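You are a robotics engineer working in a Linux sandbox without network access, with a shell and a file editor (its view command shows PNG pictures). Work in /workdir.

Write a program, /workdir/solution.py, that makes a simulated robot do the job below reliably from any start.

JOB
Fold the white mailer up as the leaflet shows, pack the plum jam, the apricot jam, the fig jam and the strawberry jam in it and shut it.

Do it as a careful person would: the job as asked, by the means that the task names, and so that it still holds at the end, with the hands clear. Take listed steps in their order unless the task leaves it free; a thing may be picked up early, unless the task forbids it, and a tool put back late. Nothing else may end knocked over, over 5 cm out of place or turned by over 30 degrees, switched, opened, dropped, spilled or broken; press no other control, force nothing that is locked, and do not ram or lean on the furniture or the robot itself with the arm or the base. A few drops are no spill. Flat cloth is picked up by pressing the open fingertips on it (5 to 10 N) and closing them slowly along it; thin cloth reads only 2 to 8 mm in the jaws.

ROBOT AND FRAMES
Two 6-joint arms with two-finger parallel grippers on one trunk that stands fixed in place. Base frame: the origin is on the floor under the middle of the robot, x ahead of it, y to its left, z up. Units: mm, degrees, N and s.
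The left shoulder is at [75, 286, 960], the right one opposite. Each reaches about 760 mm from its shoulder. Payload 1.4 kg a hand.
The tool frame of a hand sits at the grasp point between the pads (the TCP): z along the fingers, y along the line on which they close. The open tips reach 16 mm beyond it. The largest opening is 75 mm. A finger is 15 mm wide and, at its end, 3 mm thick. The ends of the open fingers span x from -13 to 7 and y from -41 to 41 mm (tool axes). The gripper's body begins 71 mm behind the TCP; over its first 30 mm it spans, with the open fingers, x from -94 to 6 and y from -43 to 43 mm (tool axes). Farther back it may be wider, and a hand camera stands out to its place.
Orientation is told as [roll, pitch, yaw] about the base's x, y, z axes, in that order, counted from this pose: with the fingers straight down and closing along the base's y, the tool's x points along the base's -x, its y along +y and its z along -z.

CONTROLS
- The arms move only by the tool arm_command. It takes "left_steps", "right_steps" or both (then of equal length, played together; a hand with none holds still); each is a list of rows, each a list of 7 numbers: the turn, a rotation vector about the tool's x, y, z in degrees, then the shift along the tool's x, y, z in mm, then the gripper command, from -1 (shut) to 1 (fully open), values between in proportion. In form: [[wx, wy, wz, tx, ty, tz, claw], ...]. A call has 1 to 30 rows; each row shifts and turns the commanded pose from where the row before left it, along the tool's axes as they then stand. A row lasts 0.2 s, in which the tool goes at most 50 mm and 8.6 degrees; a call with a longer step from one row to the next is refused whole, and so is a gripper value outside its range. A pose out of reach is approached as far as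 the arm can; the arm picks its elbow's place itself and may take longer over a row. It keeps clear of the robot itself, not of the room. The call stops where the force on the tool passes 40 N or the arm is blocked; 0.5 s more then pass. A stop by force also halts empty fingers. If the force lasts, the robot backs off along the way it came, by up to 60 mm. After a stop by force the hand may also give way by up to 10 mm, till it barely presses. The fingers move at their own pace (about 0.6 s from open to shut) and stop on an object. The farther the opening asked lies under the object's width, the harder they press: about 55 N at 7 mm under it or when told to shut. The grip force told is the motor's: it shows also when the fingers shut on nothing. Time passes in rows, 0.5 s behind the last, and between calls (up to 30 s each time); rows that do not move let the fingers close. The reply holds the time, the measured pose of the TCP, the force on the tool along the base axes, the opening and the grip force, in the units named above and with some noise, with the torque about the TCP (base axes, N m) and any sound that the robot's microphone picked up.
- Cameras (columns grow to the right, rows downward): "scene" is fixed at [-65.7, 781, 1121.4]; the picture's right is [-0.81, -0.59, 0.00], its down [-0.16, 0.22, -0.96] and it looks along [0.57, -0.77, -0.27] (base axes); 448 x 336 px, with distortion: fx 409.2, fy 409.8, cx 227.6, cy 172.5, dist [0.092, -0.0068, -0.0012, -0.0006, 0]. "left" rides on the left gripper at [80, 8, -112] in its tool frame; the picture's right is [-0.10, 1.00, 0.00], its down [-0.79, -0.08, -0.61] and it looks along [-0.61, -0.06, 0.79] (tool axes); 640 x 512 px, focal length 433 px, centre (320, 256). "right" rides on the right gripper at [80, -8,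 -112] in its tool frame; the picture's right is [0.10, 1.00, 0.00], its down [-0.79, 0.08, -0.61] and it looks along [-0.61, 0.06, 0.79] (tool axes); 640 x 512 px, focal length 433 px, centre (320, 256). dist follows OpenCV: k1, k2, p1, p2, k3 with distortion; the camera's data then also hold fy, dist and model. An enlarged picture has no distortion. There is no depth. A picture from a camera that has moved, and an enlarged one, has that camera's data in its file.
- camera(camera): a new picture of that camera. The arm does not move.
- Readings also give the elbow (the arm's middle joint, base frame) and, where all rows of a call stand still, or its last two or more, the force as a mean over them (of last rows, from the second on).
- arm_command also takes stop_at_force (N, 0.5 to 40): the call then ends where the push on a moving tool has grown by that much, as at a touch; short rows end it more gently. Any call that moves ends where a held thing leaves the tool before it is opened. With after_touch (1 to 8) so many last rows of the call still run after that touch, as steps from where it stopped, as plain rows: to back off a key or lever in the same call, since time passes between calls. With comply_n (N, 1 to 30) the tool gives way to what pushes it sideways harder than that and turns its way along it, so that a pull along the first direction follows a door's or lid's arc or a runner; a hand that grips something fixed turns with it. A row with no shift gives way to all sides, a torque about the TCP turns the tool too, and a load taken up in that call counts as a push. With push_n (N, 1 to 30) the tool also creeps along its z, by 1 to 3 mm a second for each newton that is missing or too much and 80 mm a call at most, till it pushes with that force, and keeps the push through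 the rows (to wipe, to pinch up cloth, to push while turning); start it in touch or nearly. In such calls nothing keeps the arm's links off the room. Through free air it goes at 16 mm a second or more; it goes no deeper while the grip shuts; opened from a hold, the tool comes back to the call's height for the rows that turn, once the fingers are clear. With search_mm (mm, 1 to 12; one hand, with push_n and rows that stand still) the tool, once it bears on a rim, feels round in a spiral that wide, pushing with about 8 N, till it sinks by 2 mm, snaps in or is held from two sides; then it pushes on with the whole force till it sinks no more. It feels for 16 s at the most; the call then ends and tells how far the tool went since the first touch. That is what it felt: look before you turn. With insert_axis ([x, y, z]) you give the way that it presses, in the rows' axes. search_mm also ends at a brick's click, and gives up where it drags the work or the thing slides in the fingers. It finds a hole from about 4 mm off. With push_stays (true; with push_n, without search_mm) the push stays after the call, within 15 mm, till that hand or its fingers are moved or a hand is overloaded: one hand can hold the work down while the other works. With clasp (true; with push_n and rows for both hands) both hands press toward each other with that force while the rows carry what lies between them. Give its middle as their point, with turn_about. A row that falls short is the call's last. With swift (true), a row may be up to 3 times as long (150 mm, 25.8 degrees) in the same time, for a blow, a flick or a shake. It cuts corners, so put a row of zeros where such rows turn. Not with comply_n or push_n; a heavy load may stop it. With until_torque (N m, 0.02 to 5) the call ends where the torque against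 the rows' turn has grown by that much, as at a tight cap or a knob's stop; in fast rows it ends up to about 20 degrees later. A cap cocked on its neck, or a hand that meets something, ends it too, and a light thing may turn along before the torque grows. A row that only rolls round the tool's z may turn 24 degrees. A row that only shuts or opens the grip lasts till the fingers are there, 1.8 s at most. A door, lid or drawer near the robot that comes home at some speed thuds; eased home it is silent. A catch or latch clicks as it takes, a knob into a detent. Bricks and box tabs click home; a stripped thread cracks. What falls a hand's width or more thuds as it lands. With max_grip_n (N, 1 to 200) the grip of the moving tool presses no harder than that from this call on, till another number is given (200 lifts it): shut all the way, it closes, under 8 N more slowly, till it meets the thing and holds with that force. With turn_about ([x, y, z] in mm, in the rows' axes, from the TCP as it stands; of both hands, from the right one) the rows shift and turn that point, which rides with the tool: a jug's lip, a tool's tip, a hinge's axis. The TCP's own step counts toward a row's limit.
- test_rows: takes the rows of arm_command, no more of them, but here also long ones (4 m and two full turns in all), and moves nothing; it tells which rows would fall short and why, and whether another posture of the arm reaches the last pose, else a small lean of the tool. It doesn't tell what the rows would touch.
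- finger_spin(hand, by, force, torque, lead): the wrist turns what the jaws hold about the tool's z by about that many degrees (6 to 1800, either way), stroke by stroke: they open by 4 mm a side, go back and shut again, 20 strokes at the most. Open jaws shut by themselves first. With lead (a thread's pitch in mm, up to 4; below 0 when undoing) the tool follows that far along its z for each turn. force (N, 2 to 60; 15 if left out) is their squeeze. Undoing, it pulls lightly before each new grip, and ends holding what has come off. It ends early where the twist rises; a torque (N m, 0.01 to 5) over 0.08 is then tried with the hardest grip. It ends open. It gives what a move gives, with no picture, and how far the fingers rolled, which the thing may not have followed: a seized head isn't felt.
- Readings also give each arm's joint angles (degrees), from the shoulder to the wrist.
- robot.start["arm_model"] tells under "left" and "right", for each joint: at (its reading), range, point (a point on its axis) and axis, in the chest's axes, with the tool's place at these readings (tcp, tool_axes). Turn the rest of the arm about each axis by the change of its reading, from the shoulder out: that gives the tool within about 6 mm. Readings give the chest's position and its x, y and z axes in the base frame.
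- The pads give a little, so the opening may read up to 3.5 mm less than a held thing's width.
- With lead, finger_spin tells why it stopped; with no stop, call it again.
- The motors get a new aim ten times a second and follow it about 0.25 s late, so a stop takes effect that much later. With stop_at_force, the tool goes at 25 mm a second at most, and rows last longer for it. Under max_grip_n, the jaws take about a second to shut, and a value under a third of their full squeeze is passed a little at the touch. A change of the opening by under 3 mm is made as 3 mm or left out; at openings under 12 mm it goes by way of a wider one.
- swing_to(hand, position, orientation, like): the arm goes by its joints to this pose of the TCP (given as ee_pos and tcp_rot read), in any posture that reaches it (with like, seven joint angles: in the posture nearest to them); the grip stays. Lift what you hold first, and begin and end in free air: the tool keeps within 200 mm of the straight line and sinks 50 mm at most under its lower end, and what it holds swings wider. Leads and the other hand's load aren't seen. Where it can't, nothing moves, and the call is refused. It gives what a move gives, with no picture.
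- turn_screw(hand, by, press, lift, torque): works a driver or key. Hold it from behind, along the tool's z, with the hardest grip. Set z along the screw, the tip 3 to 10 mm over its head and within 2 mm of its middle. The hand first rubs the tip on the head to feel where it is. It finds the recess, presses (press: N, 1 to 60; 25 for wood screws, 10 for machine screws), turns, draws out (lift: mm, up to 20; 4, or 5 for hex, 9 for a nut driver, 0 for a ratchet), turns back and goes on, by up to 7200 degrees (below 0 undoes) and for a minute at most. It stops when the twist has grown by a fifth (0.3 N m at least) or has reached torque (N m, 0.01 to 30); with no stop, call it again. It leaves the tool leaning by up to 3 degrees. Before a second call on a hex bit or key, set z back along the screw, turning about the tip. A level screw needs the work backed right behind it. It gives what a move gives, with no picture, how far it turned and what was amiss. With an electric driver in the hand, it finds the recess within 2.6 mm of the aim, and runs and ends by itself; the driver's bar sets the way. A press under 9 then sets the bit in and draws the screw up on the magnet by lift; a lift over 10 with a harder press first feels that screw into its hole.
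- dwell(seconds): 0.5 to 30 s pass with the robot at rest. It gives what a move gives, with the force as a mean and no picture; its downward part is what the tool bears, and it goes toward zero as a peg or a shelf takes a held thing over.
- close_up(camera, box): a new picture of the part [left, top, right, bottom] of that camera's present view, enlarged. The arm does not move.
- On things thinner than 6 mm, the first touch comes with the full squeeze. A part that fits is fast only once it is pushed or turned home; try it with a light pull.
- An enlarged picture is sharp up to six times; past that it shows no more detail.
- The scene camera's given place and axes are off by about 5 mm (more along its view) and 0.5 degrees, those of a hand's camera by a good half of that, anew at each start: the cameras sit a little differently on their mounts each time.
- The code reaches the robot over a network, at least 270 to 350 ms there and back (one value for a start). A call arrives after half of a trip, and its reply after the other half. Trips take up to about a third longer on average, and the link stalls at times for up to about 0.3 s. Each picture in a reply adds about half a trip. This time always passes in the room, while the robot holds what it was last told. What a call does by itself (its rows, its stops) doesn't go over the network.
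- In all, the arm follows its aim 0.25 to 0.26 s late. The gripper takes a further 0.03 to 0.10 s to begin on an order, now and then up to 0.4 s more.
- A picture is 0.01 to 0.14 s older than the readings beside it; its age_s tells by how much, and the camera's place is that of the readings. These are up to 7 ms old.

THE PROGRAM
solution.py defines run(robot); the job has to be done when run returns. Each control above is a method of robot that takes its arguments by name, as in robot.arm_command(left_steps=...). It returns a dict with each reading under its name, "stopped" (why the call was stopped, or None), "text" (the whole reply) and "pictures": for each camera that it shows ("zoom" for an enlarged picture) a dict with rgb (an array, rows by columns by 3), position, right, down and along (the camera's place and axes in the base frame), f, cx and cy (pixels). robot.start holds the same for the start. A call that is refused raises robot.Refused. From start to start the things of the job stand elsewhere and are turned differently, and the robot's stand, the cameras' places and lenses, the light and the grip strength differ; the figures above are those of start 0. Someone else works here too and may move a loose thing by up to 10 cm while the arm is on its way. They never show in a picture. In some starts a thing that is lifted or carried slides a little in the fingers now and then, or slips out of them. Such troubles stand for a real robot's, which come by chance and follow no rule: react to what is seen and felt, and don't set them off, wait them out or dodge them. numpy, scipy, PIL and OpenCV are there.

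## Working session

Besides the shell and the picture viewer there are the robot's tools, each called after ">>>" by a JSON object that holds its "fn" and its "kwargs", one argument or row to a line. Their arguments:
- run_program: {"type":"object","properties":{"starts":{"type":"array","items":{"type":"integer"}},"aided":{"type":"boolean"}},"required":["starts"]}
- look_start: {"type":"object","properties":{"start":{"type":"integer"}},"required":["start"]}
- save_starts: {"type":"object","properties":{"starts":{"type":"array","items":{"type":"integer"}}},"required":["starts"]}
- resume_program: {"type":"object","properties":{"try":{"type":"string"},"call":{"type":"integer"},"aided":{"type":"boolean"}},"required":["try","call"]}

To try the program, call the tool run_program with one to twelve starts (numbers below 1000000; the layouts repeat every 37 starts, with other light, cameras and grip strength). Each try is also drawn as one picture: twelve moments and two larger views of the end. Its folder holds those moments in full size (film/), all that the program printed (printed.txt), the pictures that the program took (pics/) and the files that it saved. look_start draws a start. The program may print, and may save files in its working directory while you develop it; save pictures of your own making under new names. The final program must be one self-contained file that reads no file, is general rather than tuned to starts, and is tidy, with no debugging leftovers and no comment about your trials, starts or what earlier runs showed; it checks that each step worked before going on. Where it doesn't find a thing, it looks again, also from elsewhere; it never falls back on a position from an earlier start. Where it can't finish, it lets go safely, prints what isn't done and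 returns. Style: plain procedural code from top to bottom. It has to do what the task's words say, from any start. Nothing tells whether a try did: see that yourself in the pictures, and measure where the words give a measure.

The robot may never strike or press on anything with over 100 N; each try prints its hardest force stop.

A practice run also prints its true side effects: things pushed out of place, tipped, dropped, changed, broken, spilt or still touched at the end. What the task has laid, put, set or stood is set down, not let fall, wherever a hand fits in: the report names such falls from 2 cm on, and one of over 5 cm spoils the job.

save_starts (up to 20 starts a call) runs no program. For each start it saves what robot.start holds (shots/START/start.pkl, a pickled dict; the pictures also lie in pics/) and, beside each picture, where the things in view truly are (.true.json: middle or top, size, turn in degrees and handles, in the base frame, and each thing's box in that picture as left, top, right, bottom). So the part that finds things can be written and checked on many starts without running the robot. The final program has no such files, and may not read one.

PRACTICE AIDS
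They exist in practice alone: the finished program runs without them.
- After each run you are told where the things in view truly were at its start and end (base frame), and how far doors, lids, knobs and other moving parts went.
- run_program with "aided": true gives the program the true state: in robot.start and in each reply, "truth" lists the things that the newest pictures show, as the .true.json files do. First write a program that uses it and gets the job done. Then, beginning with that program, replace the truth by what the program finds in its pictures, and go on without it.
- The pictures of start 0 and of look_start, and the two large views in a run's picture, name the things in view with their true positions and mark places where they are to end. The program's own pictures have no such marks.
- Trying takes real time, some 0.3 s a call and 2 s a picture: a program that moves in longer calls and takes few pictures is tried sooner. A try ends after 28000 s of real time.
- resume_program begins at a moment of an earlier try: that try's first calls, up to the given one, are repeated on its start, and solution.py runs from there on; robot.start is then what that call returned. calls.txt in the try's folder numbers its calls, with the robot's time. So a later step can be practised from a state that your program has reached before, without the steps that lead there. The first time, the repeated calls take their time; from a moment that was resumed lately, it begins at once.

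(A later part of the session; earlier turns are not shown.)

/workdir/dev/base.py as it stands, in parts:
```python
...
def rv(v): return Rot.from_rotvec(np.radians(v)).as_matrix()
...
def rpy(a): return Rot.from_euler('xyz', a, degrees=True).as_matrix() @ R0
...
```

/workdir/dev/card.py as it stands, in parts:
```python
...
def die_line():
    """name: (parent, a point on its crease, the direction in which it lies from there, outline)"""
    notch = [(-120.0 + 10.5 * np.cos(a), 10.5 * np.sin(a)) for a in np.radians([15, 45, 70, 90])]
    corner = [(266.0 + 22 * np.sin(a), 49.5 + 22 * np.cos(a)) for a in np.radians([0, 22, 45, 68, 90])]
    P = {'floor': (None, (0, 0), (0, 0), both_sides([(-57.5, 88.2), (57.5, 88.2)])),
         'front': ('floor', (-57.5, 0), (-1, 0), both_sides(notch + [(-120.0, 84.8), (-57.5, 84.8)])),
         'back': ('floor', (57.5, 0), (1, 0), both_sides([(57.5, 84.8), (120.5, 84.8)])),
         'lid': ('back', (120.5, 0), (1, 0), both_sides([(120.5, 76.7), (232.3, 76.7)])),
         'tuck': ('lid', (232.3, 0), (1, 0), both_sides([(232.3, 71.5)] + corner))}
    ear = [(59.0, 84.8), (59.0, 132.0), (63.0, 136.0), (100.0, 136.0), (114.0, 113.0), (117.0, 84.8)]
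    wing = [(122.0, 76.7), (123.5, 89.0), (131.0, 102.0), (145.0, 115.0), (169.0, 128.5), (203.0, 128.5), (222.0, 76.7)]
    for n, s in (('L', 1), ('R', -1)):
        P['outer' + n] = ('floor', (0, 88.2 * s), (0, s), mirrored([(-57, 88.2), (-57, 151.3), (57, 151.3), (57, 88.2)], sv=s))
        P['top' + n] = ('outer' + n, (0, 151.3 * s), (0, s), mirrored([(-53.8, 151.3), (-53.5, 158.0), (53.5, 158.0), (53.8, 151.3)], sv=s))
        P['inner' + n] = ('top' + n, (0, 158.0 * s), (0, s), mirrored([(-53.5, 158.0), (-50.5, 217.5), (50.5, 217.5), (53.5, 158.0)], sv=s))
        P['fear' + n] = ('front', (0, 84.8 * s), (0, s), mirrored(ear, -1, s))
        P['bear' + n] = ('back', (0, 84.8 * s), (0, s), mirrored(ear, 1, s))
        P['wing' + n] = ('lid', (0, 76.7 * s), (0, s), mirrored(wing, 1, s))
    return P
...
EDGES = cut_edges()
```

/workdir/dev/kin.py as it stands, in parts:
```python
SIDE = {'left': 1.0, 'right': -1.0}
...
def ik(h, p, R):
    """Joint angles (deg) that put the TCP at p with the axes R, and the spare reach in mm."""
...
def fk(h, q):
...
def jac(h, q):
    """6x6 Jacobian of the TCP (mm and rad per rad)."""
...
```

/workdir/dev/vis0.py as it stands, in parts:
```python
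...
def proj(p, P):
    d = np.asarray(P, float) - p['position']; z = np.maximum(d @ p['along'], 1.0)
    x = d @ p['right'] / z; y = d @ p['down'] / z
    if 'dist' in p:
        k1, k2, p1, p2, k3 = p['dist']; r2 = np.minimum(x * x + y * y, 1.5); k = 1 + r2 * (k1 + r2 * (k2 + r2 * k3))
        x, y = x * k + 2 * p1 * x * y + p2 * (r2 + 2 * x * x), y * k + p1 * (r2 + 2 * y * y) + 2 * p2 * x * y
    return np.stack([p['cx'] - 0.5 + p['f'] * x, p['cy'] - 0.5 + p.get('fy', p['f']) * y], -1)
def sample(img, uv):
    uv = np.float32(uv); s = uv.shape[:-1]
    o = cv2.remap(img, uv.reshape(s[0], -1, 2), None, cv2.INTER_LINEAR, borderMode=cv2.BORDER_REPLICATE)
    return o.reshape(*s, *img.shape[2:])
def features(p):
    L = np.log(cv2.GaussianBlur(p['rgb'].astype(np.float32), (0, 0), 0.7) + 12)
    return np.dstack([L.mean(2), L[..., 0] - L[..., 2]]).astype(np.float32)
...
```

```bash
cd /workdir; cat > dev/cal2.py <<'E'
for f in ['base','kin','card','vis0']: exec(open(f'dev/{f}.py').read())
import json,glob,sys
np.set_printoptions(precision=2,suppress=True,linewidth=200)
def grav(h,q):
    p,R,pts=fk(h,q); J=jac(h,q); tau=np.zeros(6)
    com=p+R@[-44,0,-100]
    n=J[3:,1]
    at=[None,pts[0],pts[1],pts[2],pts[3],pts[3]]
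    for m,x,last in ((1.0,pts[1],1),(0.8,pts[2],2),(0.4,pts[3],3),(0.7,com,5)):
        for j in range(1,last+1): tau[j]+=J[3:,j]@np.cross(x-at[j],[0,0,-9.81*m])/1000
    return tau
E=np.vstack(list(EDGES.values())); P=np.c_[E[:,:2],np.full(len(E),2*HALF)]; N=np.c_[E[:,2:],np.zeros(len(E))]
def match(F,p,Pw,Nw,reach):
    H,Wd=F.shape[:2]
    uv=proj(p,Pw); T=proj(p,Pw+np.cross(Nw,[0,0,1]))-uv
    n=np.c_[T[:,1],-T[:,0]]; n/=np.linalg.norm(n,axis=1)[:,None]+1e-9
    n*=np.sign(np.sum(n*(proj(p,Pw+Nw)-uv),1))[:,None]
    s=np.arange(-reach-2,reach+2.01,0.5)
    prof=sample(F,uv[:,None]+s[None,:,None]*n[:,None])
    d=prof[:,4:]-prof[:,:-4]; ss=s[2:-2]
    score=2.0*d[...,1]+np.abs(d[...,0])*0.5
    score[prof[:,:-4,0]<np.log(75)]=0
    k=np.argmax(score,1); i=np.arange(len(k)); kk=np.clip(k,1,len(ss)-2)
    a,b,cc=score[i,kk-1],score[i,kk],score[i,kk+1]
    off=ss[kk]+0.5*np.clip(0.5*(a-cc)/np.minimum(a-2*b+cc,-1e-6),-1,1)
    ok=(b>0.15)&(uv[:,0]>3)&(uv[:,0]<Wd-4)&(uv[:,1]>3)&(uv[:,1]<H-4)&(prof[...,0].min(1)>np.log(35))&((Pw-p['position'])@p['along']>30)
    return ok,(uv+off[:,None]*n)[ok],n[ok]
def cam(h,o,dq,mount):
    p0,R0_,_=o['fk']; p1,R1,_=fk(h,o['q']+dq); p=o['p']
    Q=R1@rv(mount[3:])@R0_.T
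    return dict(p,position=p1+R1@(R0_.T@(p['position']-p0)+mount[:3]),right=Q@p['right'],down=Q@p['down'],along=Q@p['along'])
if __name__=='__main__':
  OUT={}
  for run in ['013_start35','013_start23']:
   for h in ('left','right'):
    L=[]
    for k in range(26):
        p,r,last=pickle.load(open(f'runs/{run}/c_{h}_{k}.pkl','rb'))
        m=[t for t in r['truth'] if t['name']=='white mailer'][0]
        c=np.array([*m['centre'][:2],770.]);A=rv([0,0,m['yaw']+90])
        q=ik(h,last[h+'_ee_pos'],rpy(last[h+'_tcp_rot']))[0]
        L.append(dict(p=p,q=q,fk=fk(h,q),F=features(p),g=grav(h,q),gap=last[h+'_finger_gap']))
    Pw=c+P@A.T; Nw=N@A.T
    def dq(x,o): return x[:6]+o['g']*np.r_[0,x[12:16],0]+np.tanh(o['g']/0.1)*np.r_[0,0,0,x[16:18],0]
    x=np.zeros(18); sig=np.r_[[2]*6,[3]*3,[.4]*3,[.2,.2,1,1],[.5,.5]]
    for reach in (40,25,15,10,6,6):
        for o in L: o['m']=match(o['F'],cam(h,o,dq(x,o),x[6:12]),Pw,Nw,reach)
        def r1(o,d,mo): ok,t,n=o['m']; return np.sum((proj(cam(h,o,d,mo),Pw[ok])-t)*n,1)
        def res(x): return np.r_[np.concatenate([r1(o,dq(x,o),x[6:12]) for o in L]),x/sig]
        x=least_squares(res,x,loss='cauchy',f_scale=reach/4,max_nfev=12).x
    print(run,h,x,np.median(np.abs(res(x))))
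    D=[]
    for o in L:
        d=np.zeros(6)
        for reach in (8,4):
            o['m']=match(o['F'],cam(h,o,dq(x,o)+d,x[6:12]),Pw,Nw,reach)
            d=least_squares(lambda d:np.r_[r1(o,dq(x,o)+d,x[6:12]),d/0.15],d,loss='soft_l1',f_scale=1).x
        o['d']=d; o['r']=r1(o,dq(x,o)+d,x[6:12]); o['cam']=cam(h,o,dq(x,o)+d,x[6:12])
        D.append(np.r_[d,fk(h,o['q']+dq(x,o)+d)[0]-fk(h,o['q']+dq(x,o))[0],np.median(np.abs(o['r']))])
        del o['F']; o['cam'].pop('rgb'); o['p']={k:v for k,v in o['p'].items() if k!='rgb'}
    print(' std',np.std(D,0),np.mean(D,0)[-1]); OUT[run,h]=(x,L,c,A)
  pickle.dump(OUT,open('/tmp/cal2.pkl','wb'))
E
time python3 dev/cal2.py
```

```text
013_start35 left [   1.06   -0.61   -0.73   -0.9     2.36  -63.46  -59.45 -110.74    3.41   -0.32   -0.62  -61.4     0.05    0.39    0.15   -0.51    0.14    0.14] 1.6085671853339085
 std [0.28 0.42 0.35 0.4  0.5  0.35 1.   1.41 2.19 0.28] 0.7774286786180142
013_start35 right [-0.46  0.86 -1.63 -0.44 -0.57  1.28 -3.69 -1.09  8.55 -0.   -0.09 -0.31 -0.05  0.47 -0.55 -2.76  0.35  0.47] 1.8808338412346588
 std [0.25 0.36 0.55 0.51 0.39 0.26 1.56 1.24 1.56 0.35] 0.8570117015571885
013_start23 left [  -1.43    3.01   -5.62    4.92   -0.15   95.6  -143.21  115.08    5.07    1.06    0.55   95.15   -0.13    0.52    0.49    0.7     0.32   -0.19] 2.2266636630309735
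 std [0.42 0.36 0.46 0.42 0.58 0.41 0.99 3.32 1.32 0.22] 0.7705203830495435
013_start23 right [ 0.24  2.91 -1.06  0.94  2.45 -2.64 -2.39 -0.74 -3.3  -0.06  0.7   0.   -0.1  -0.11  0.33  2.95  0.37 -0.76] 1.72761963864528
 std [0.33 0.25 0.2  0.21 0.55 0.39 1.39 1.35 1.43 0.18] 0.8080588956817473
real	0m25.662s
user	0m41.185s
sys	0m0.387s
```

```bash
cd /workdir; cat > /tmp/t.py <<'E'
__name__='x'
exec(open('dev/cal2.py').read())
OUT=pickle.load(open('/tmp/cal2.pkl','rb'))
# mosaic in the card frame
acc=np.zeros((450*4,240*4,3));wt=np.zeros((450*4,240*4,1));stack=[]
U,V=np.meshgrid(310-(np.arange(450*4)+.5)/4,240-(np.arange(240*4)+.5)/4,indexing='ij')
for (run,h),(x,L,c,A) in OUT.items():
  for k,o in enumerate(L):
    if np.median(np.abs(o['r']))>0.8: continue
    rgb=pickle.load(open(f'runs/{run}/c_{h}_{k}.pkl','rb'))[0]['rgb']
    for sv in (1,-1):
        Pw=c+np.stack([U,V*sv,0*U+2*HALF],-1)@A.T
        uv=proj(o['cam'],Pw).astype(np.float32)
        im=cv2.remap(rgb,uv,None,cv2.INTER_LINEAR).astype(float)
        d=np.linalg.norm(Pw-o['cam']['position'],axis=2)
        w=(cv2.erode((im.max(2)>90).astype(np.uint8),np.ones((3,3)))>0)|(cv2.blur((im.max(2)>90).astype(np.float32),(41,41))>0.75)
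        w=(w*(200/d)**4)[...,None]
        acc+=im*w;wt+=w
M=(acc/(wt+1e-9)).astype(np.uint8)
for name,(_,_,_,poly) in PANELS.items():
    pts=np.array([[(240-v)*4-.5,(310-u)*4-.5] for u,v in poly])
    cv2.polylines(M,[np.int32(pts*16)],True,(255,0,0),1,cv2.LINE_AA,4)
for poly in SLOTS:
    pts=np.array([[(240-v)*4-.5,(310-u)*4-.5] for u,v in poly]); cv2.polylines(M,[np.int32(pts*16)],True,(255,0,0),1,cv2.LINE_AA,4)
cv2.imwrite('pics/m.png',np.hstack([M[:900],M[900:]])[...,::-1])
E
python3 /tmp/t.py
```

```text
(no output)
```

View /workdir/pics/m.png

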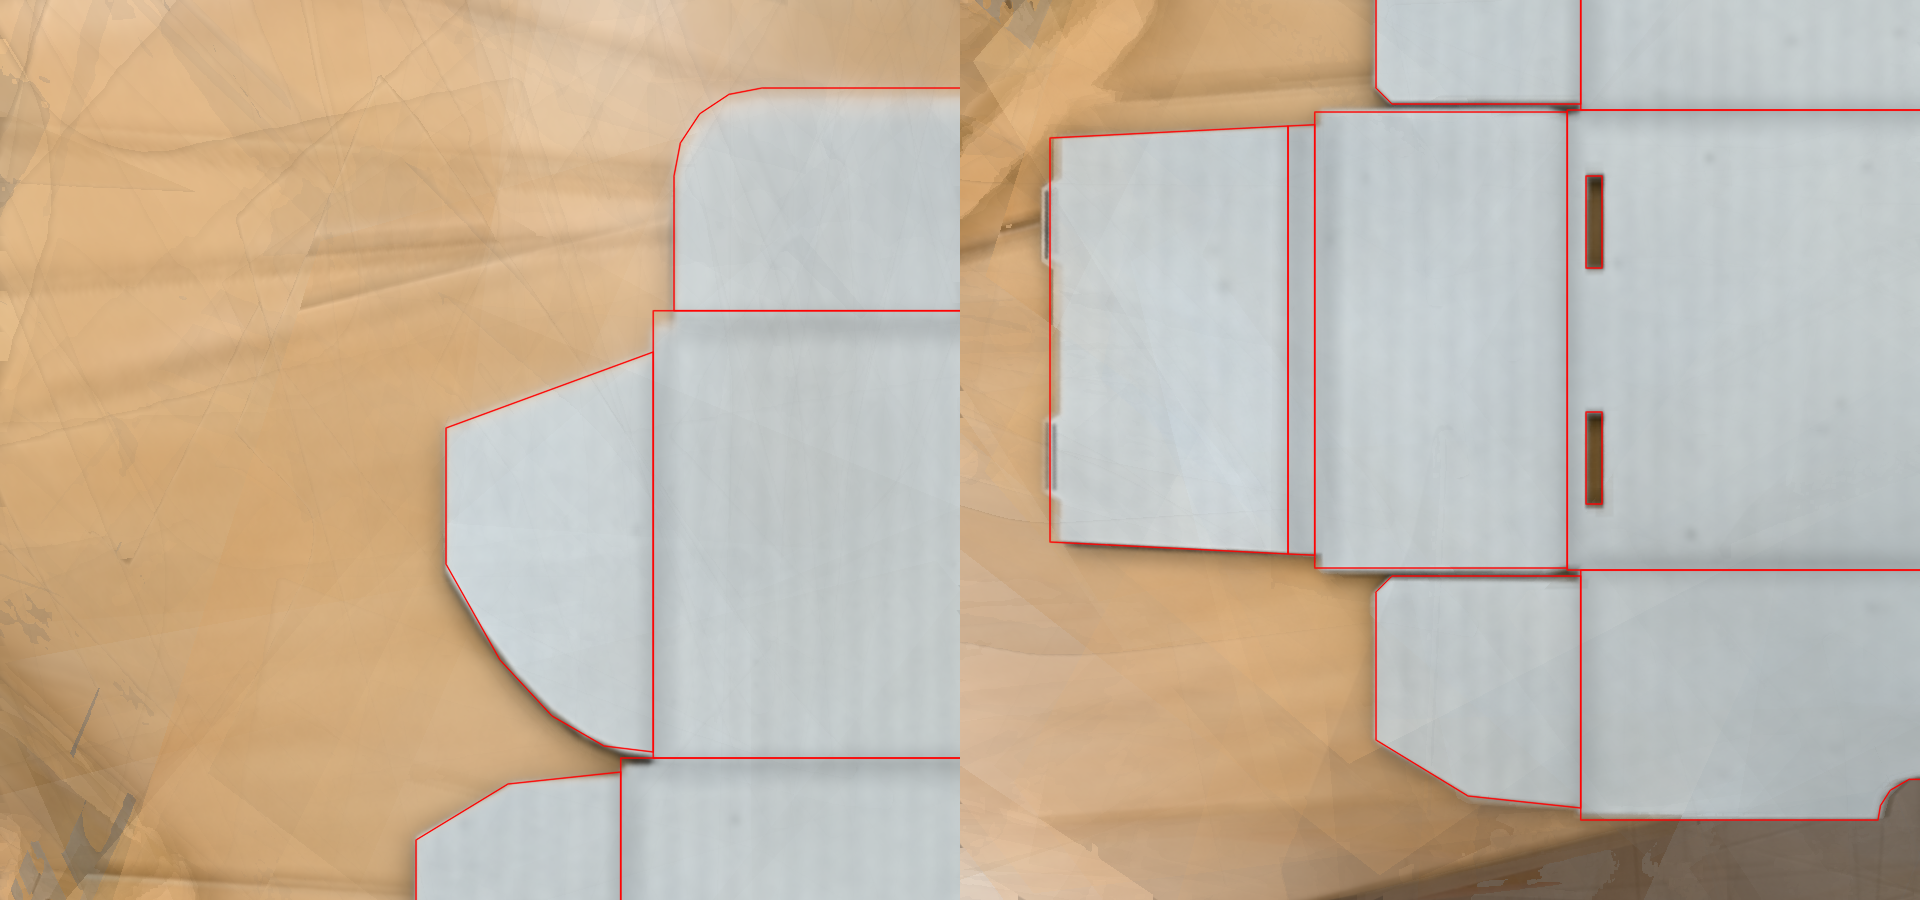

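```bash
cd /workdir; cat > /tmp/t.py <<'E'
for f in ['base','kin','card','vis0']: exec(open(f'dev/{f}.py').read())
np.set_printoptions(precision=3,suppress=True,linewidth=200)
ims=[]
for h in ('left','right'):
    T=[];C=[]
    for s in range(37):
        d=pickle.load(open(f'shots/{s}/start.pkl','rb')); p=d['pictures'][h]; R=rpy(d[h+'_tcp_rot']); t=np.array(d[h+'_ee_pos'])
        C.append(np.r_[R.T@(p['position']-t),R.T@p['right'],R.T@p['down'],R.T@p['along'],p['f'],p['cx'],p['cy'],'dist' in p])
    print(h,np.mean(C,0),np.std(C,0))
# finger silhouettes on the plane x=6
for k,(run,h,n) in enumerate([('013_start35','left',0),('013_start35','left',1),('013_start23','right',2),('013_start23','right',3)]):
    p,r,last=pickle.load(open(f'runs/{run}/c_{h}_{n}.pkl','rb')); R=rpy(last[h+'_tcp_rot']); t=np.array(last[h+'_ee_pos'])
    Y,Z=np.meshgrid(np.arange(-80,80,.2),np.arange(30,-80,-.2))
    uv=proj(p,t+np.stack([6+0*Y,Y,Z],-1)@R.T).astype(np.float32)
    im=cv2.remap((255*(p['rgb']/255)**0.6).astype(np.uint8),uv,None,cv2.INTER_LINEAR)
    for y in range(-80,80,10): cv2.line(im,((y+80)*5,0),((y+80)*5,999),(255,0,0) if y==0 else (0,160,0),1)
    for z in range(-70,30,10): cv2.line(im,(0,(30-z)*5),(999,(30-z)*5),(255,0,0) if z==0 else (0,160,0),1)
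    ims.append(im)
cv2.imwrite('pics/m.png',np.vstack([np.hstack(ims[:2]),np.hstack(ims[2:])])[...,::-1])
E
python3 /tmp/t.py
```

```text
left [  79.831    7.496 -111.684   -0.098    0.995    0.      -0.787   -0.077   -0.612   -0.609   -0.06     0.791  432.6    320.     256.       0.   ] [1.225 1.333 0.158 0.001 0.    0.001 0.001 0.001 0.001 0.001 0.001 0.001 0.    0.    0.    0.   ]
right [  79.868   -7.964 -111.244    0.097    0.995   -0.      -0.787    0.077   -0.612   -0.609    0.06     0.791  432.6    320.     256.       0.   ] [0.589 0.747 0.134 0.001 0.    0.001 0.001 0.001 0.001 0.001 0.001 0.001 0.    0.    0.    0.   ]
```

View /workdir/pics/m.png

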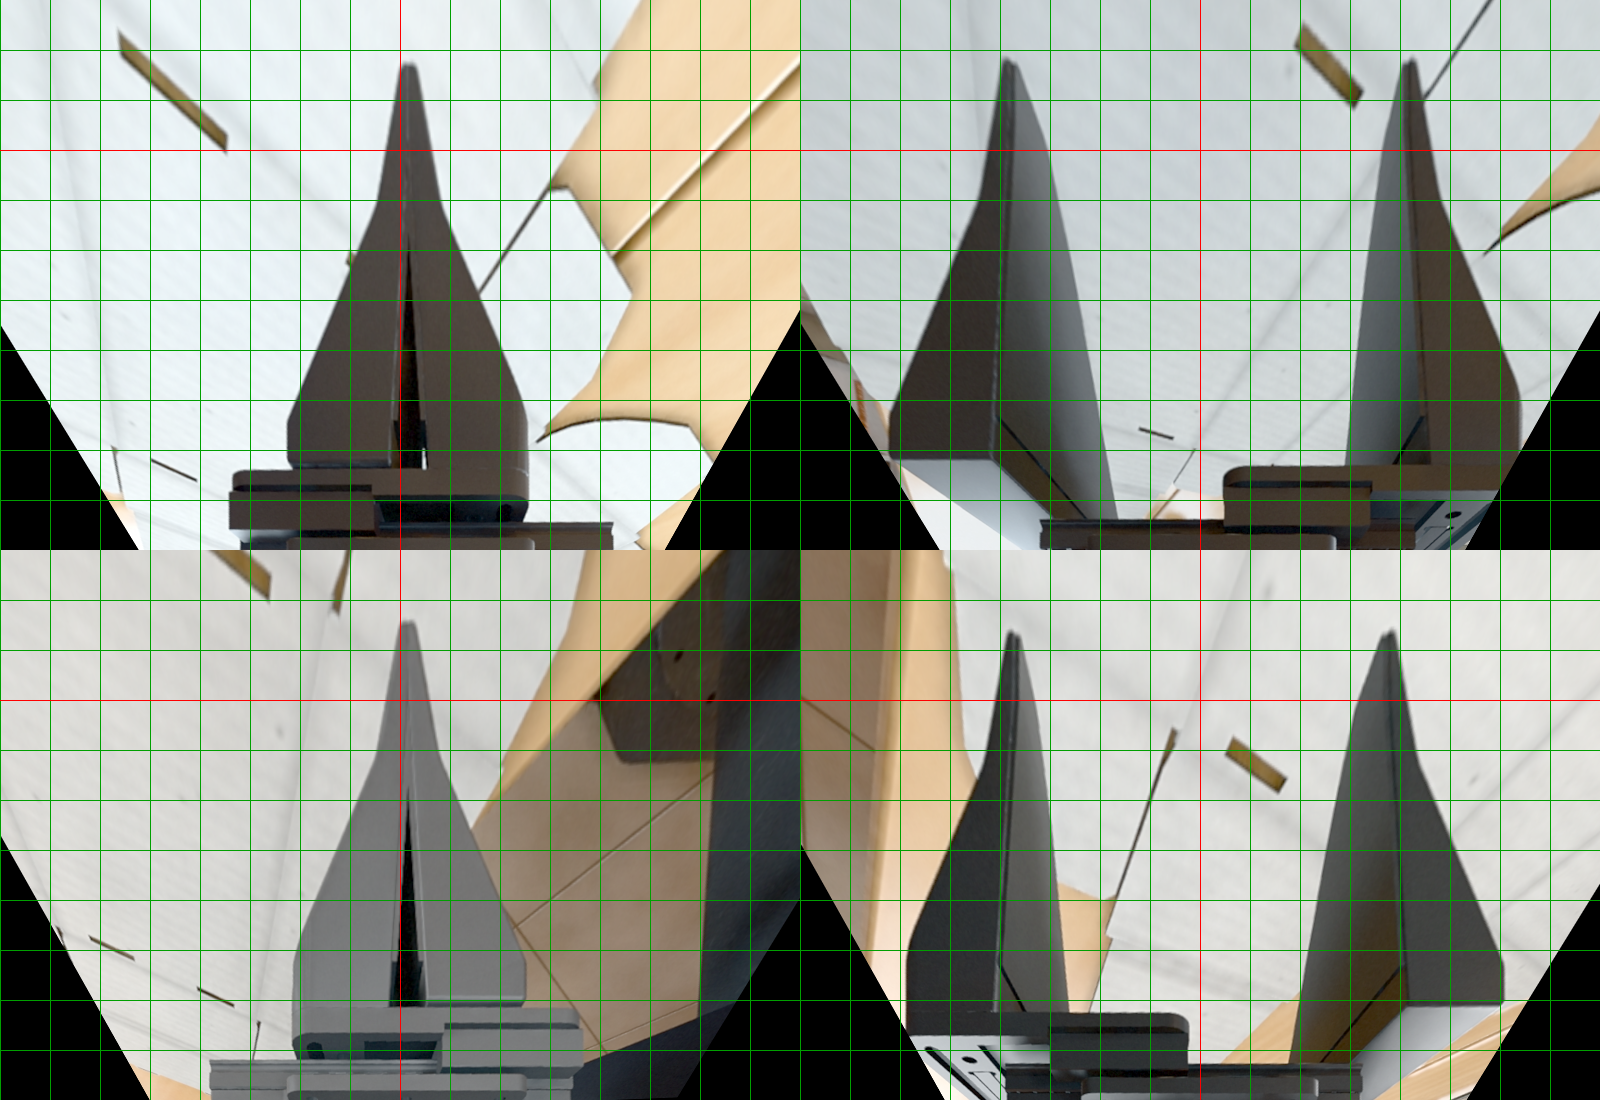

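```bash
cd /workdir; python3 - <<'E'
s=open('dev/card.py').read()
s=s.replace("(-50.5, 217.5), (50.5, 217.5)","(-50.5, 216.0), (50.5, 216.0)")
open('dev/card.py','w').write(s)
E
cat > dev/cal3.py <<'E'
__name__='x'
exec(open('dev/cal2.py').read())
def match(F,p,Pw,Nw,reach):
    H,Wd=F.shape[:2]
    uv=proj(p,Pw); T=proj(p,Pw+np.cross(Nw,[0,0,1]))-uv
    n=np.c_[T[:,1],-T[:,0]]; n/=np.linalg.norm(n,axis=1)[:,None]+1e-9
    n*=np.sign(np.sum(n*(proj(p,Pw+Nw)-uv),1))[:,None]
    s=np.arange(-reach-3,reach+3.01,0.5)
    prof=sample(F,uv[:,None]+s[None,:,None]*n[:,None])
    vis=(uv[:,0]>3)&(uv[:,0]<Wd-4)&(uv[:,1]>3)&(uv[:,1]<H-4)&((Pw-p['position'])@p['along']>30)
    ins=prof[vis,:3].reshape(-1,2); ins=ins[ins[:,0]>np.percentile(ins[:,0],50)]
    L0,c0=np.median(ins,0)
    card=np.exp(-((prof[...,1]-c0)/0.25)**2-(np.maximum(0,L0-prof[...,0])/0.5)**2)
    score=card[:,:-4]-card[:,4:]; ss=s[2:-2]
    k=np.argmax(score,1); i=np.arange(len(k)); kk=np.clip(k,1,len(ss)-2)
    a,b,cc=score[i,kk-1],score[i,kk],score[i,kk+1]
    off=ss[kk]+0.5*np.clip(0.5*(a-cc)/np.minimum(a-2*b+cc,-1e-6),-1,1)
    out=sample(F,(uv+(off[:,None]+7)*n)[:,None])[:,0]
    ok=(b>0.25)&vis&(out[:,1]>c0+0.2)&(out[:,0]>L0-1.5)
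    return ok,(uv+off[:,None]*n)[ok],n[ok]
def gn(fun,x,x0,sig,scale,noise,it=3):
    for _ in range(it):
        r=fun(x); Jm=np.column_stack([(fun(x+np.eye(len(x))[i]*1e-3)-r)/1e-3 for i in range(len(x))])
        w=1/(1+(r/scale)**2)/noise**2
        Hs=Jm.T@(Jm*w[:,None])+np.diag(1/sig**2)
        x=x-np.linalg.solve(Hs,Jm.T@(w*r)+(x-x0)/sig**2)
    return x,np.linalg.inv(Hs),Jm,w,r
OUT={}
for run in ['013_start35','013_start23']:
   LG=pickle.load(open(f'runs/{run}/log.pkl','rb'))
   for h in ('left','right'):
    L=[]
    for k in range(26):
        p,r,last=pickle.load(open(f'runs/{run}/c_{h}_{k}.pkl','rb'))
        m=[t for t in r['truth'] if t['name']=='white mailer'][0]
        c=np.array([*m['centre'][:2],770.]);A=rv([0,0,m['yaw']+90])
        s=SIDE[h]
        Rc=np.array([[-0.0977*s,0.9952,0],[-0.7873,-0.0773*s,-0.6117],[-0.6088,-0.0598*s,0.7911]])
        U,_,Vt=np.linalg.svd(np.array([p['right'],p['down'],p['along']]).T@Rc); R=U@Vt
        t=p['position']-R@[80,8*s,-111.5]
        q=ik(h,t,R)[0]
        L.append(dict(p=p,q=q,fk=fk(h,q),F=features(p),g=grav(h,q),gap=last[h+'_finger_gap'],dt=R.T@(t-last[h+'_ee_pos'])))
    print('dt',np.mean([o['dt'] for o in L],0),np.std([o['dt'] for o in L],0))
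    for k,o in enumerate(L): o['dir']=np.sign(o['q']-L[k-1]['q'])
    Pw=c+P@A.T; Nw=N@A.T
    def dq(x,o): return x[:6]+o['g']*np.r_[0,x[12:16],0]+np.tanh(o['g']/0.1)*np.r_[0,0,0,x[16:18],0]+x[18:24]*o['dir']
    x=np.zeros(24); sig=np.r_[[2]*6,[2]*3,[.3]*3,[.2,.2,1,1],[.5,.5],[.3]*6]
    for reach in (40,25,15,10,8,8):
        for o in L: o['m']=match(o['F'],cam(h,o,dq(x,o),x[6:12]),Pw,Nw,reach)
        def r1(o,d,mo): ok,t,n=o['m']; return np.sum((proj(cam(h,o,d,mo),Pw[ok])-t)*n,1)
        def res(x): return np.concatenate([r1(o,dq(x,o),x[6:12]) for o in L])
        x=gn(res,x,0*x,sig,reach/3,8,2)[0]
    print(run,h,'off',x[:6],'mount',x[6:12],'flex',x[12:18],'dir',x[18:],np.median(np.abs(res(x))))
    D=[]
    for o in L:
        d=np.zeros(6)
        for reach in (8,4):
            o['m']=match(o['F'],cam(h,o,dq(x,o)+d,x[6:12]),Pw,Nw,reach)
            d=gn(lambda d:r1(o,dq(x,o)+d,x[6:12]),d,0*d,np.ones(6)*.3,2,2.0)[0]
        o['d']=d; o['r']=r1(o,dq(x,o)+d,x[6:12]); o['cam']=cam(h,o,dq(x,o)+d,x[6:12])
        D.append(np.r_[d,fk(h,o['q']+dq(x,o)+d)[0]-fk(h,o['q']+dq(x,o))[0],np.median(np.abs(o['r']))])
        del o['F']; o['cam'].pop('rgb'); o['p']={k:v for k,v in o['p'].items() if k!='rgb'}
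    print(' std',np.std(D,0),np.mean(D,0)[-1]); OUT[run,h]=(x,L,c,A)
pickle.dump(OUT,open('/tmp/cal2.pkl','wb'))
# per-segment residual in mm
import collections
seg=collections.defaultdict(list); names=np.concatenate([[n]*len(v) for n,v in EDGES.items()])
for (run,h),(x,L,c,A) in OUT.items():
  for o in L:
    ok,t,n=o['m']; Pw=c+P[ok]@A.T; Nw=N[ok]@A.T
    sc=np.sum((proj(o['cam'],Pw+Nw)-proj(o['cam'],Pw))*n,1)
    for nm,nn,pp,v in zip(names[ok],N[ok],P[ok],-o['r']/sc):
        sv=np.sign(pp[1]); seg[nm.rstrip('LR'),round(nn[0],2),round(nn[1]*sv,2)].append(v)
print([(k[0],float(k[1]),float(k[2]),round(float(np.median(v)),1),len(v)) for k,v in sorted(seg.items())])
E
time python3 dev/cal3.py
```

```text
dt [-0.54  0.73 -0.31] [1.24 1.43 0.37]
013_start35 left off [ 1.33 -0.81  0.03 -1.31  2.24 -1.86] mount [-3.38 -0.57  1.61 -0.04 -0.37  0.06] flex [ 0.06  0.28  0.45  0.01  0.12 -0.01] dir [-0.19  0.   -0.01 -0.   -0.07 -0.12] 1.342837523478058
 std [0.19 0.27 0.18 0.18 0.3  0.17 1.07 0.87 1.29 0.22] 0.6774959316754033
dt [-0.29  0.65  0.45] [0.43 0.71 0.27]
013_start35 right off [-0.44  0.72 -0.33 -0.81 -0.48  0.95] mount [-3.09 -0.55  5.66 -0.17 -0.03  0.06] flex [-0.02  0.25 -0.47 -0.73  0.12  0.11] dir [-0.07 -0.01  0.08  0.    0.04 -0.15] 1.7371710588962208
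 std [0.21 0.21 0.12 0.15 0.25 0.18 1.33 1.   1.24 0.23] 0.6832644651961796
dt [ 0.15 -0.62 -0.31] [1.31 0.96 0.35]
013_start23 left off [-1.18  3.55 -2.71  3.9   0.15  0.73] mount [ 0.03 -2.48  1.6   0.41 -0.02  0.1 ] flex [-0.19 -0.09  0.29 -0.61  0.47 -0.8 ] dir [-0.54  0.11 -0.13 -0.08 -0.11 -0.15] 2.289144402175614
 std [0.4  0.23 0.23 0.24 0.41 0.32 1.4  2.29 1.36 0.27] 0.8082082053153115
dt [ 0.21 -0.02  0.03] [0.57 0.6  0.27]
013_start23 right off [ 0.27  2.47 -1.38  0.97  2.44 -2.44] mount [-1.59 -0.66 -1.36 -0.03  0.38 -0.02] flex [-0.08  0.    0.36 -0.26  0.33 -0.58] dir [-0.11 -0.05 -0.05 -0.07 -0.36 -0.06] 1.4607240214136072
 std [0.2  0.19 0.13 0.13 0.28 0.26 1.11 1.06 1.09 0.18] 0.6818223827257144
[('back', -0.0, 1.0, -0.9, 79), ('bear', -0.71, 0.71, 0.1, 49), ('bear', -0.0, 1.0, 0.3, 715), ('bear', 0.85, 0.52, 0.2, 496), ('bear', 0.99, 0.11, -0.3, 576), ('fear', -0.99, 0.11, 0.6, 425), ('fear', -0.85, 0.52, 0.6, 347), ('fear', 0.0, 1.0, 0.4, 581), ('fear', 0.71, 0.71, -0.2, 40), ('floor', -0.0, -1.0, -0.0, 729), ('floor', -0.0, 1.0, -0.6, 702), ('front', -1.0, -0.0, -0.3, 1086), ('front', -0.87, -0.5, -0.8, 64), ('front', -0.0, 1.0, 0.0, 41), ('inner', -1.0, 0.05, 0.2, 542), ('inner', -0.0, 1.0, 0.0, 733), ('inner', 1.0, 0.05, -0.1, 752), ('lid', -0.0, 1.0, -0.2, 99), ('lid', 1.0, -0.0, -2.7, 38), ('outer', -1.0, -0.0, 1.0, 265), ('outer', -0.0, 1.0, -1.4, 129), ('outer', 1.0, -0.0, 0.5, 314), ('top', -1.0, 0.04, 0.1, 64), ('top', 1.0, 0.04, -0.5, 76), ('tuck', -0.0, 1.0, 0.1, 316), ('tuck', 0.19, 0.98, -0.3, 73), ('tuck', 0.55, 0.83, -0.8, 69), ('tuck', 0.83, 0.55, -1.0, 74), ('tuck', 0.98, 0.19, -1.1, 77), ('tuck', 1.0, -0.0, -1.2, 529), ('wing', -0.99, 0.12, -0.0, 68), ('wing', -0.87, 0.5, -0.4, 266), ('wing', -0.68, 0.73, -0.6, 301), ('wing', -0.49, 0.87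, 0.5, 393), ('wing', -0.0, 1.0, 0.5, 379), ('wing', 0.94, 0.34, 0.5, 603)]
real	0m9.574s
user	0m13.671s
sys	0m0.362s
```

```bash
cd /workdir; cat > /tmp/t.py <<'E'
for f in ['base','kin','card','vis0']: exec(open(f'dev/{f}.py').read())
np.set_printoptions(precision=1,suppress=True,linewidth=200)
for s in range(0,12):
    d=pickle.load(open(f'shots/{s}/start.pkl','rb')); o=[]
    for h in ('left','right'):
        p=d['pictures'][h]; R=rpy(d[h+'_tcp_rot']); t=np.array(d[h+'_ee_pos']); o.append(R.T@(p['position']-t)); o.append(p['age_s'])
    print(s,o)
for k in range(10):
    h='left'; p,r,d=pickle.load(open(f'runs/013_start35/c_{h}_{k}.pkl','rb')); R=rpy(d[h+'_tcp_rot']); t=np.array(d[h+'_ee_pos']); print(R.T@(p['position']-t),p['age_s'],np.delete(d[h+'_joint angles'],2))
print(r['text'],r['taken'])
E
python3 /tmp/t.py
```

```text
0 [array([  79.6,    5.9, -111.7]), 0.054, array([  79.3,   -8.6, -111.2]), 0.027]
1 [array([  79.5,    6.1, -111.5]), 0.04, array([  79.5,   -8.5, -111.4]), 0.042]
2 [array([  77.9,    8.1, -111.7]), 0.096, array([  79.3,   -6.9, -111.2]), 0.081]
3 [array([  81.8,    6.2, -111.6]), 0.099, array([  80.3,   -9.4, -111.3]), 0.078]
4 [array([  79.9,    5.8, -111.6]), 0.042, array([  79.5,   -8.3, -111.4]), 0.035]
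5 [array([  78.3,    9.3, -111.4]), 0.04, array([  79.8,   -6.5, -111.1]), 0.039]
6 [array([  78.6,    9. , -111.6]), 0.037, array([  79.9,   -6.7, -111.4]), 0.047]
7 [array([  80. ,    9.5, -111.8]), 0.035, array([  80.6,   -7.3, -111. ]), 0.048]
8 [array([  81.8,    7.6, -111.8]), 0.134, array([  80.6,   -8.3, -111. ]), 0.119]
9 [array([  81.2,    6.1, -111.8]), 0.099, array([  79.8,   -8.9, -111.1]), 0.116]
10 [array([  78.2,    8.9, -111.5]), 0.112, array([  79.5,   -7. , -111.1]), 0.099]
11 [array([  78.6,    6.8, -111.6]), 0.03, array([  78.9,   -7.8, -111.4]), 0.031]
[  79.3    9.6 -112.2] 0.042 [  8.1  40.3  89.1  62.9  91.6 -38. ]
[  79.8    9.9 -111.6] 0.046 [ 16.8  18.9 115.3  41.   90.3 -34.7]
[  78.7    6.  -111.8] 0.024 [ 24.3  12.5 118.9  37.8  74.6 101.3]
[  78.7    6.5 -111.8] 0.027 [ 1.8 41.9 75.  61.3 83.2 75.8]
[  78.4    7.4 -112.5] 0.024 [ 14.9  31.8 102.5  66.4  75.3  60.2]
[  79.     9.5 -112.1] 0.036 [ 22.9  24.3  97.3  64.7  88.7 -10.4]
[  79.2    9.9 -111.1] 0.03 [ 37.8  30.  104.7  58.5 111.7  -5. ]
[  78.4    8.9 -111.7] 0.04 [ 36.6  25.7 106.2  38.   84.2  23.8]
[  81.6    9.4 -111.5] 0.045 [ 28.7  33.  101.6  38.3  93.1 -81.8]
[  81.7    9.6 -111.6] 0.019 [ 26.5  33.5 100.2  57.5 107.  -79.1]
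taken 
```

```bash
cd /workdir; cat > /tmp/t.py <<'E'
for f in ['base','kin','card','vis0']: exec(open(f'dev/{f}.py').read())
np.set_printoptions(precision=2,suppress=True,linewidth=200)
for run in ['013_start35','013_start23']:
 for h in ('left','right'):
  A=[];B=[];RR=[]
  for k in range(26):
    p,r,d=pickle.load(open(f'runs/{run}/c_{h}_{k}.pkl','rb')); R=rpy(d[h+'_tcp_rot']); t=np.array(d[h+'_ee_pos'])
    A.append(np.c_[R,np.eye(3)]);B.append(p['position']-t); RR.append(np.r_[R.T@p['right'],R.T@p['down'],R.T@p['along']])
  A=np.vstack(A);B=np.concatenate(B);x=np.linalg.lstsq(A,B,rcond=None)[0];print(run,h,x,np.std(A@x-B),np.mean(RR,0).round(4).tolist(),np.std(RR,0).max())
E
python3 /tmp/t.py
```

```text
013_start35 left [  80.03    7.83 -111.39    1.88    0.88    0.36] 0.14270279690591042 [-0.097, 0.9953, -0.0001, -0.7868, -0.0767, -0.6125, -0.6096, -0.0593, 0.7905] 0.0011165726069303045
013_start35 right [  80.08   -7.83 -111.43    0.51    0.95   -0.19] 0.1461257898790632 [0.098, 0.9952, 0.0005, -0.7867, 0.0778, -0.6125, -0.6096, 0.0596, 0.7905] 0.0009688830572268184
013_start23 left [  80.      7.85 -111.6    -1.13   -1.44    0.13] 0.16611585549811372 [-0.0956, 0.9954, -0.0001, -0.7872, -0.0757, -0.6121, -0.6092, -0.0585, 0.7908] 0.0007374206322596853
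013_start23 right [  80.     -7.9  -111.43   -0.15   -0.96   -0.18] 0.16737218792964476 [0.0991, 0.9951, -0.0004, -0.7869, 0.0782, -0.6121, -0.6091, 0.061, 0.7908] 0.0007491095458332285
```

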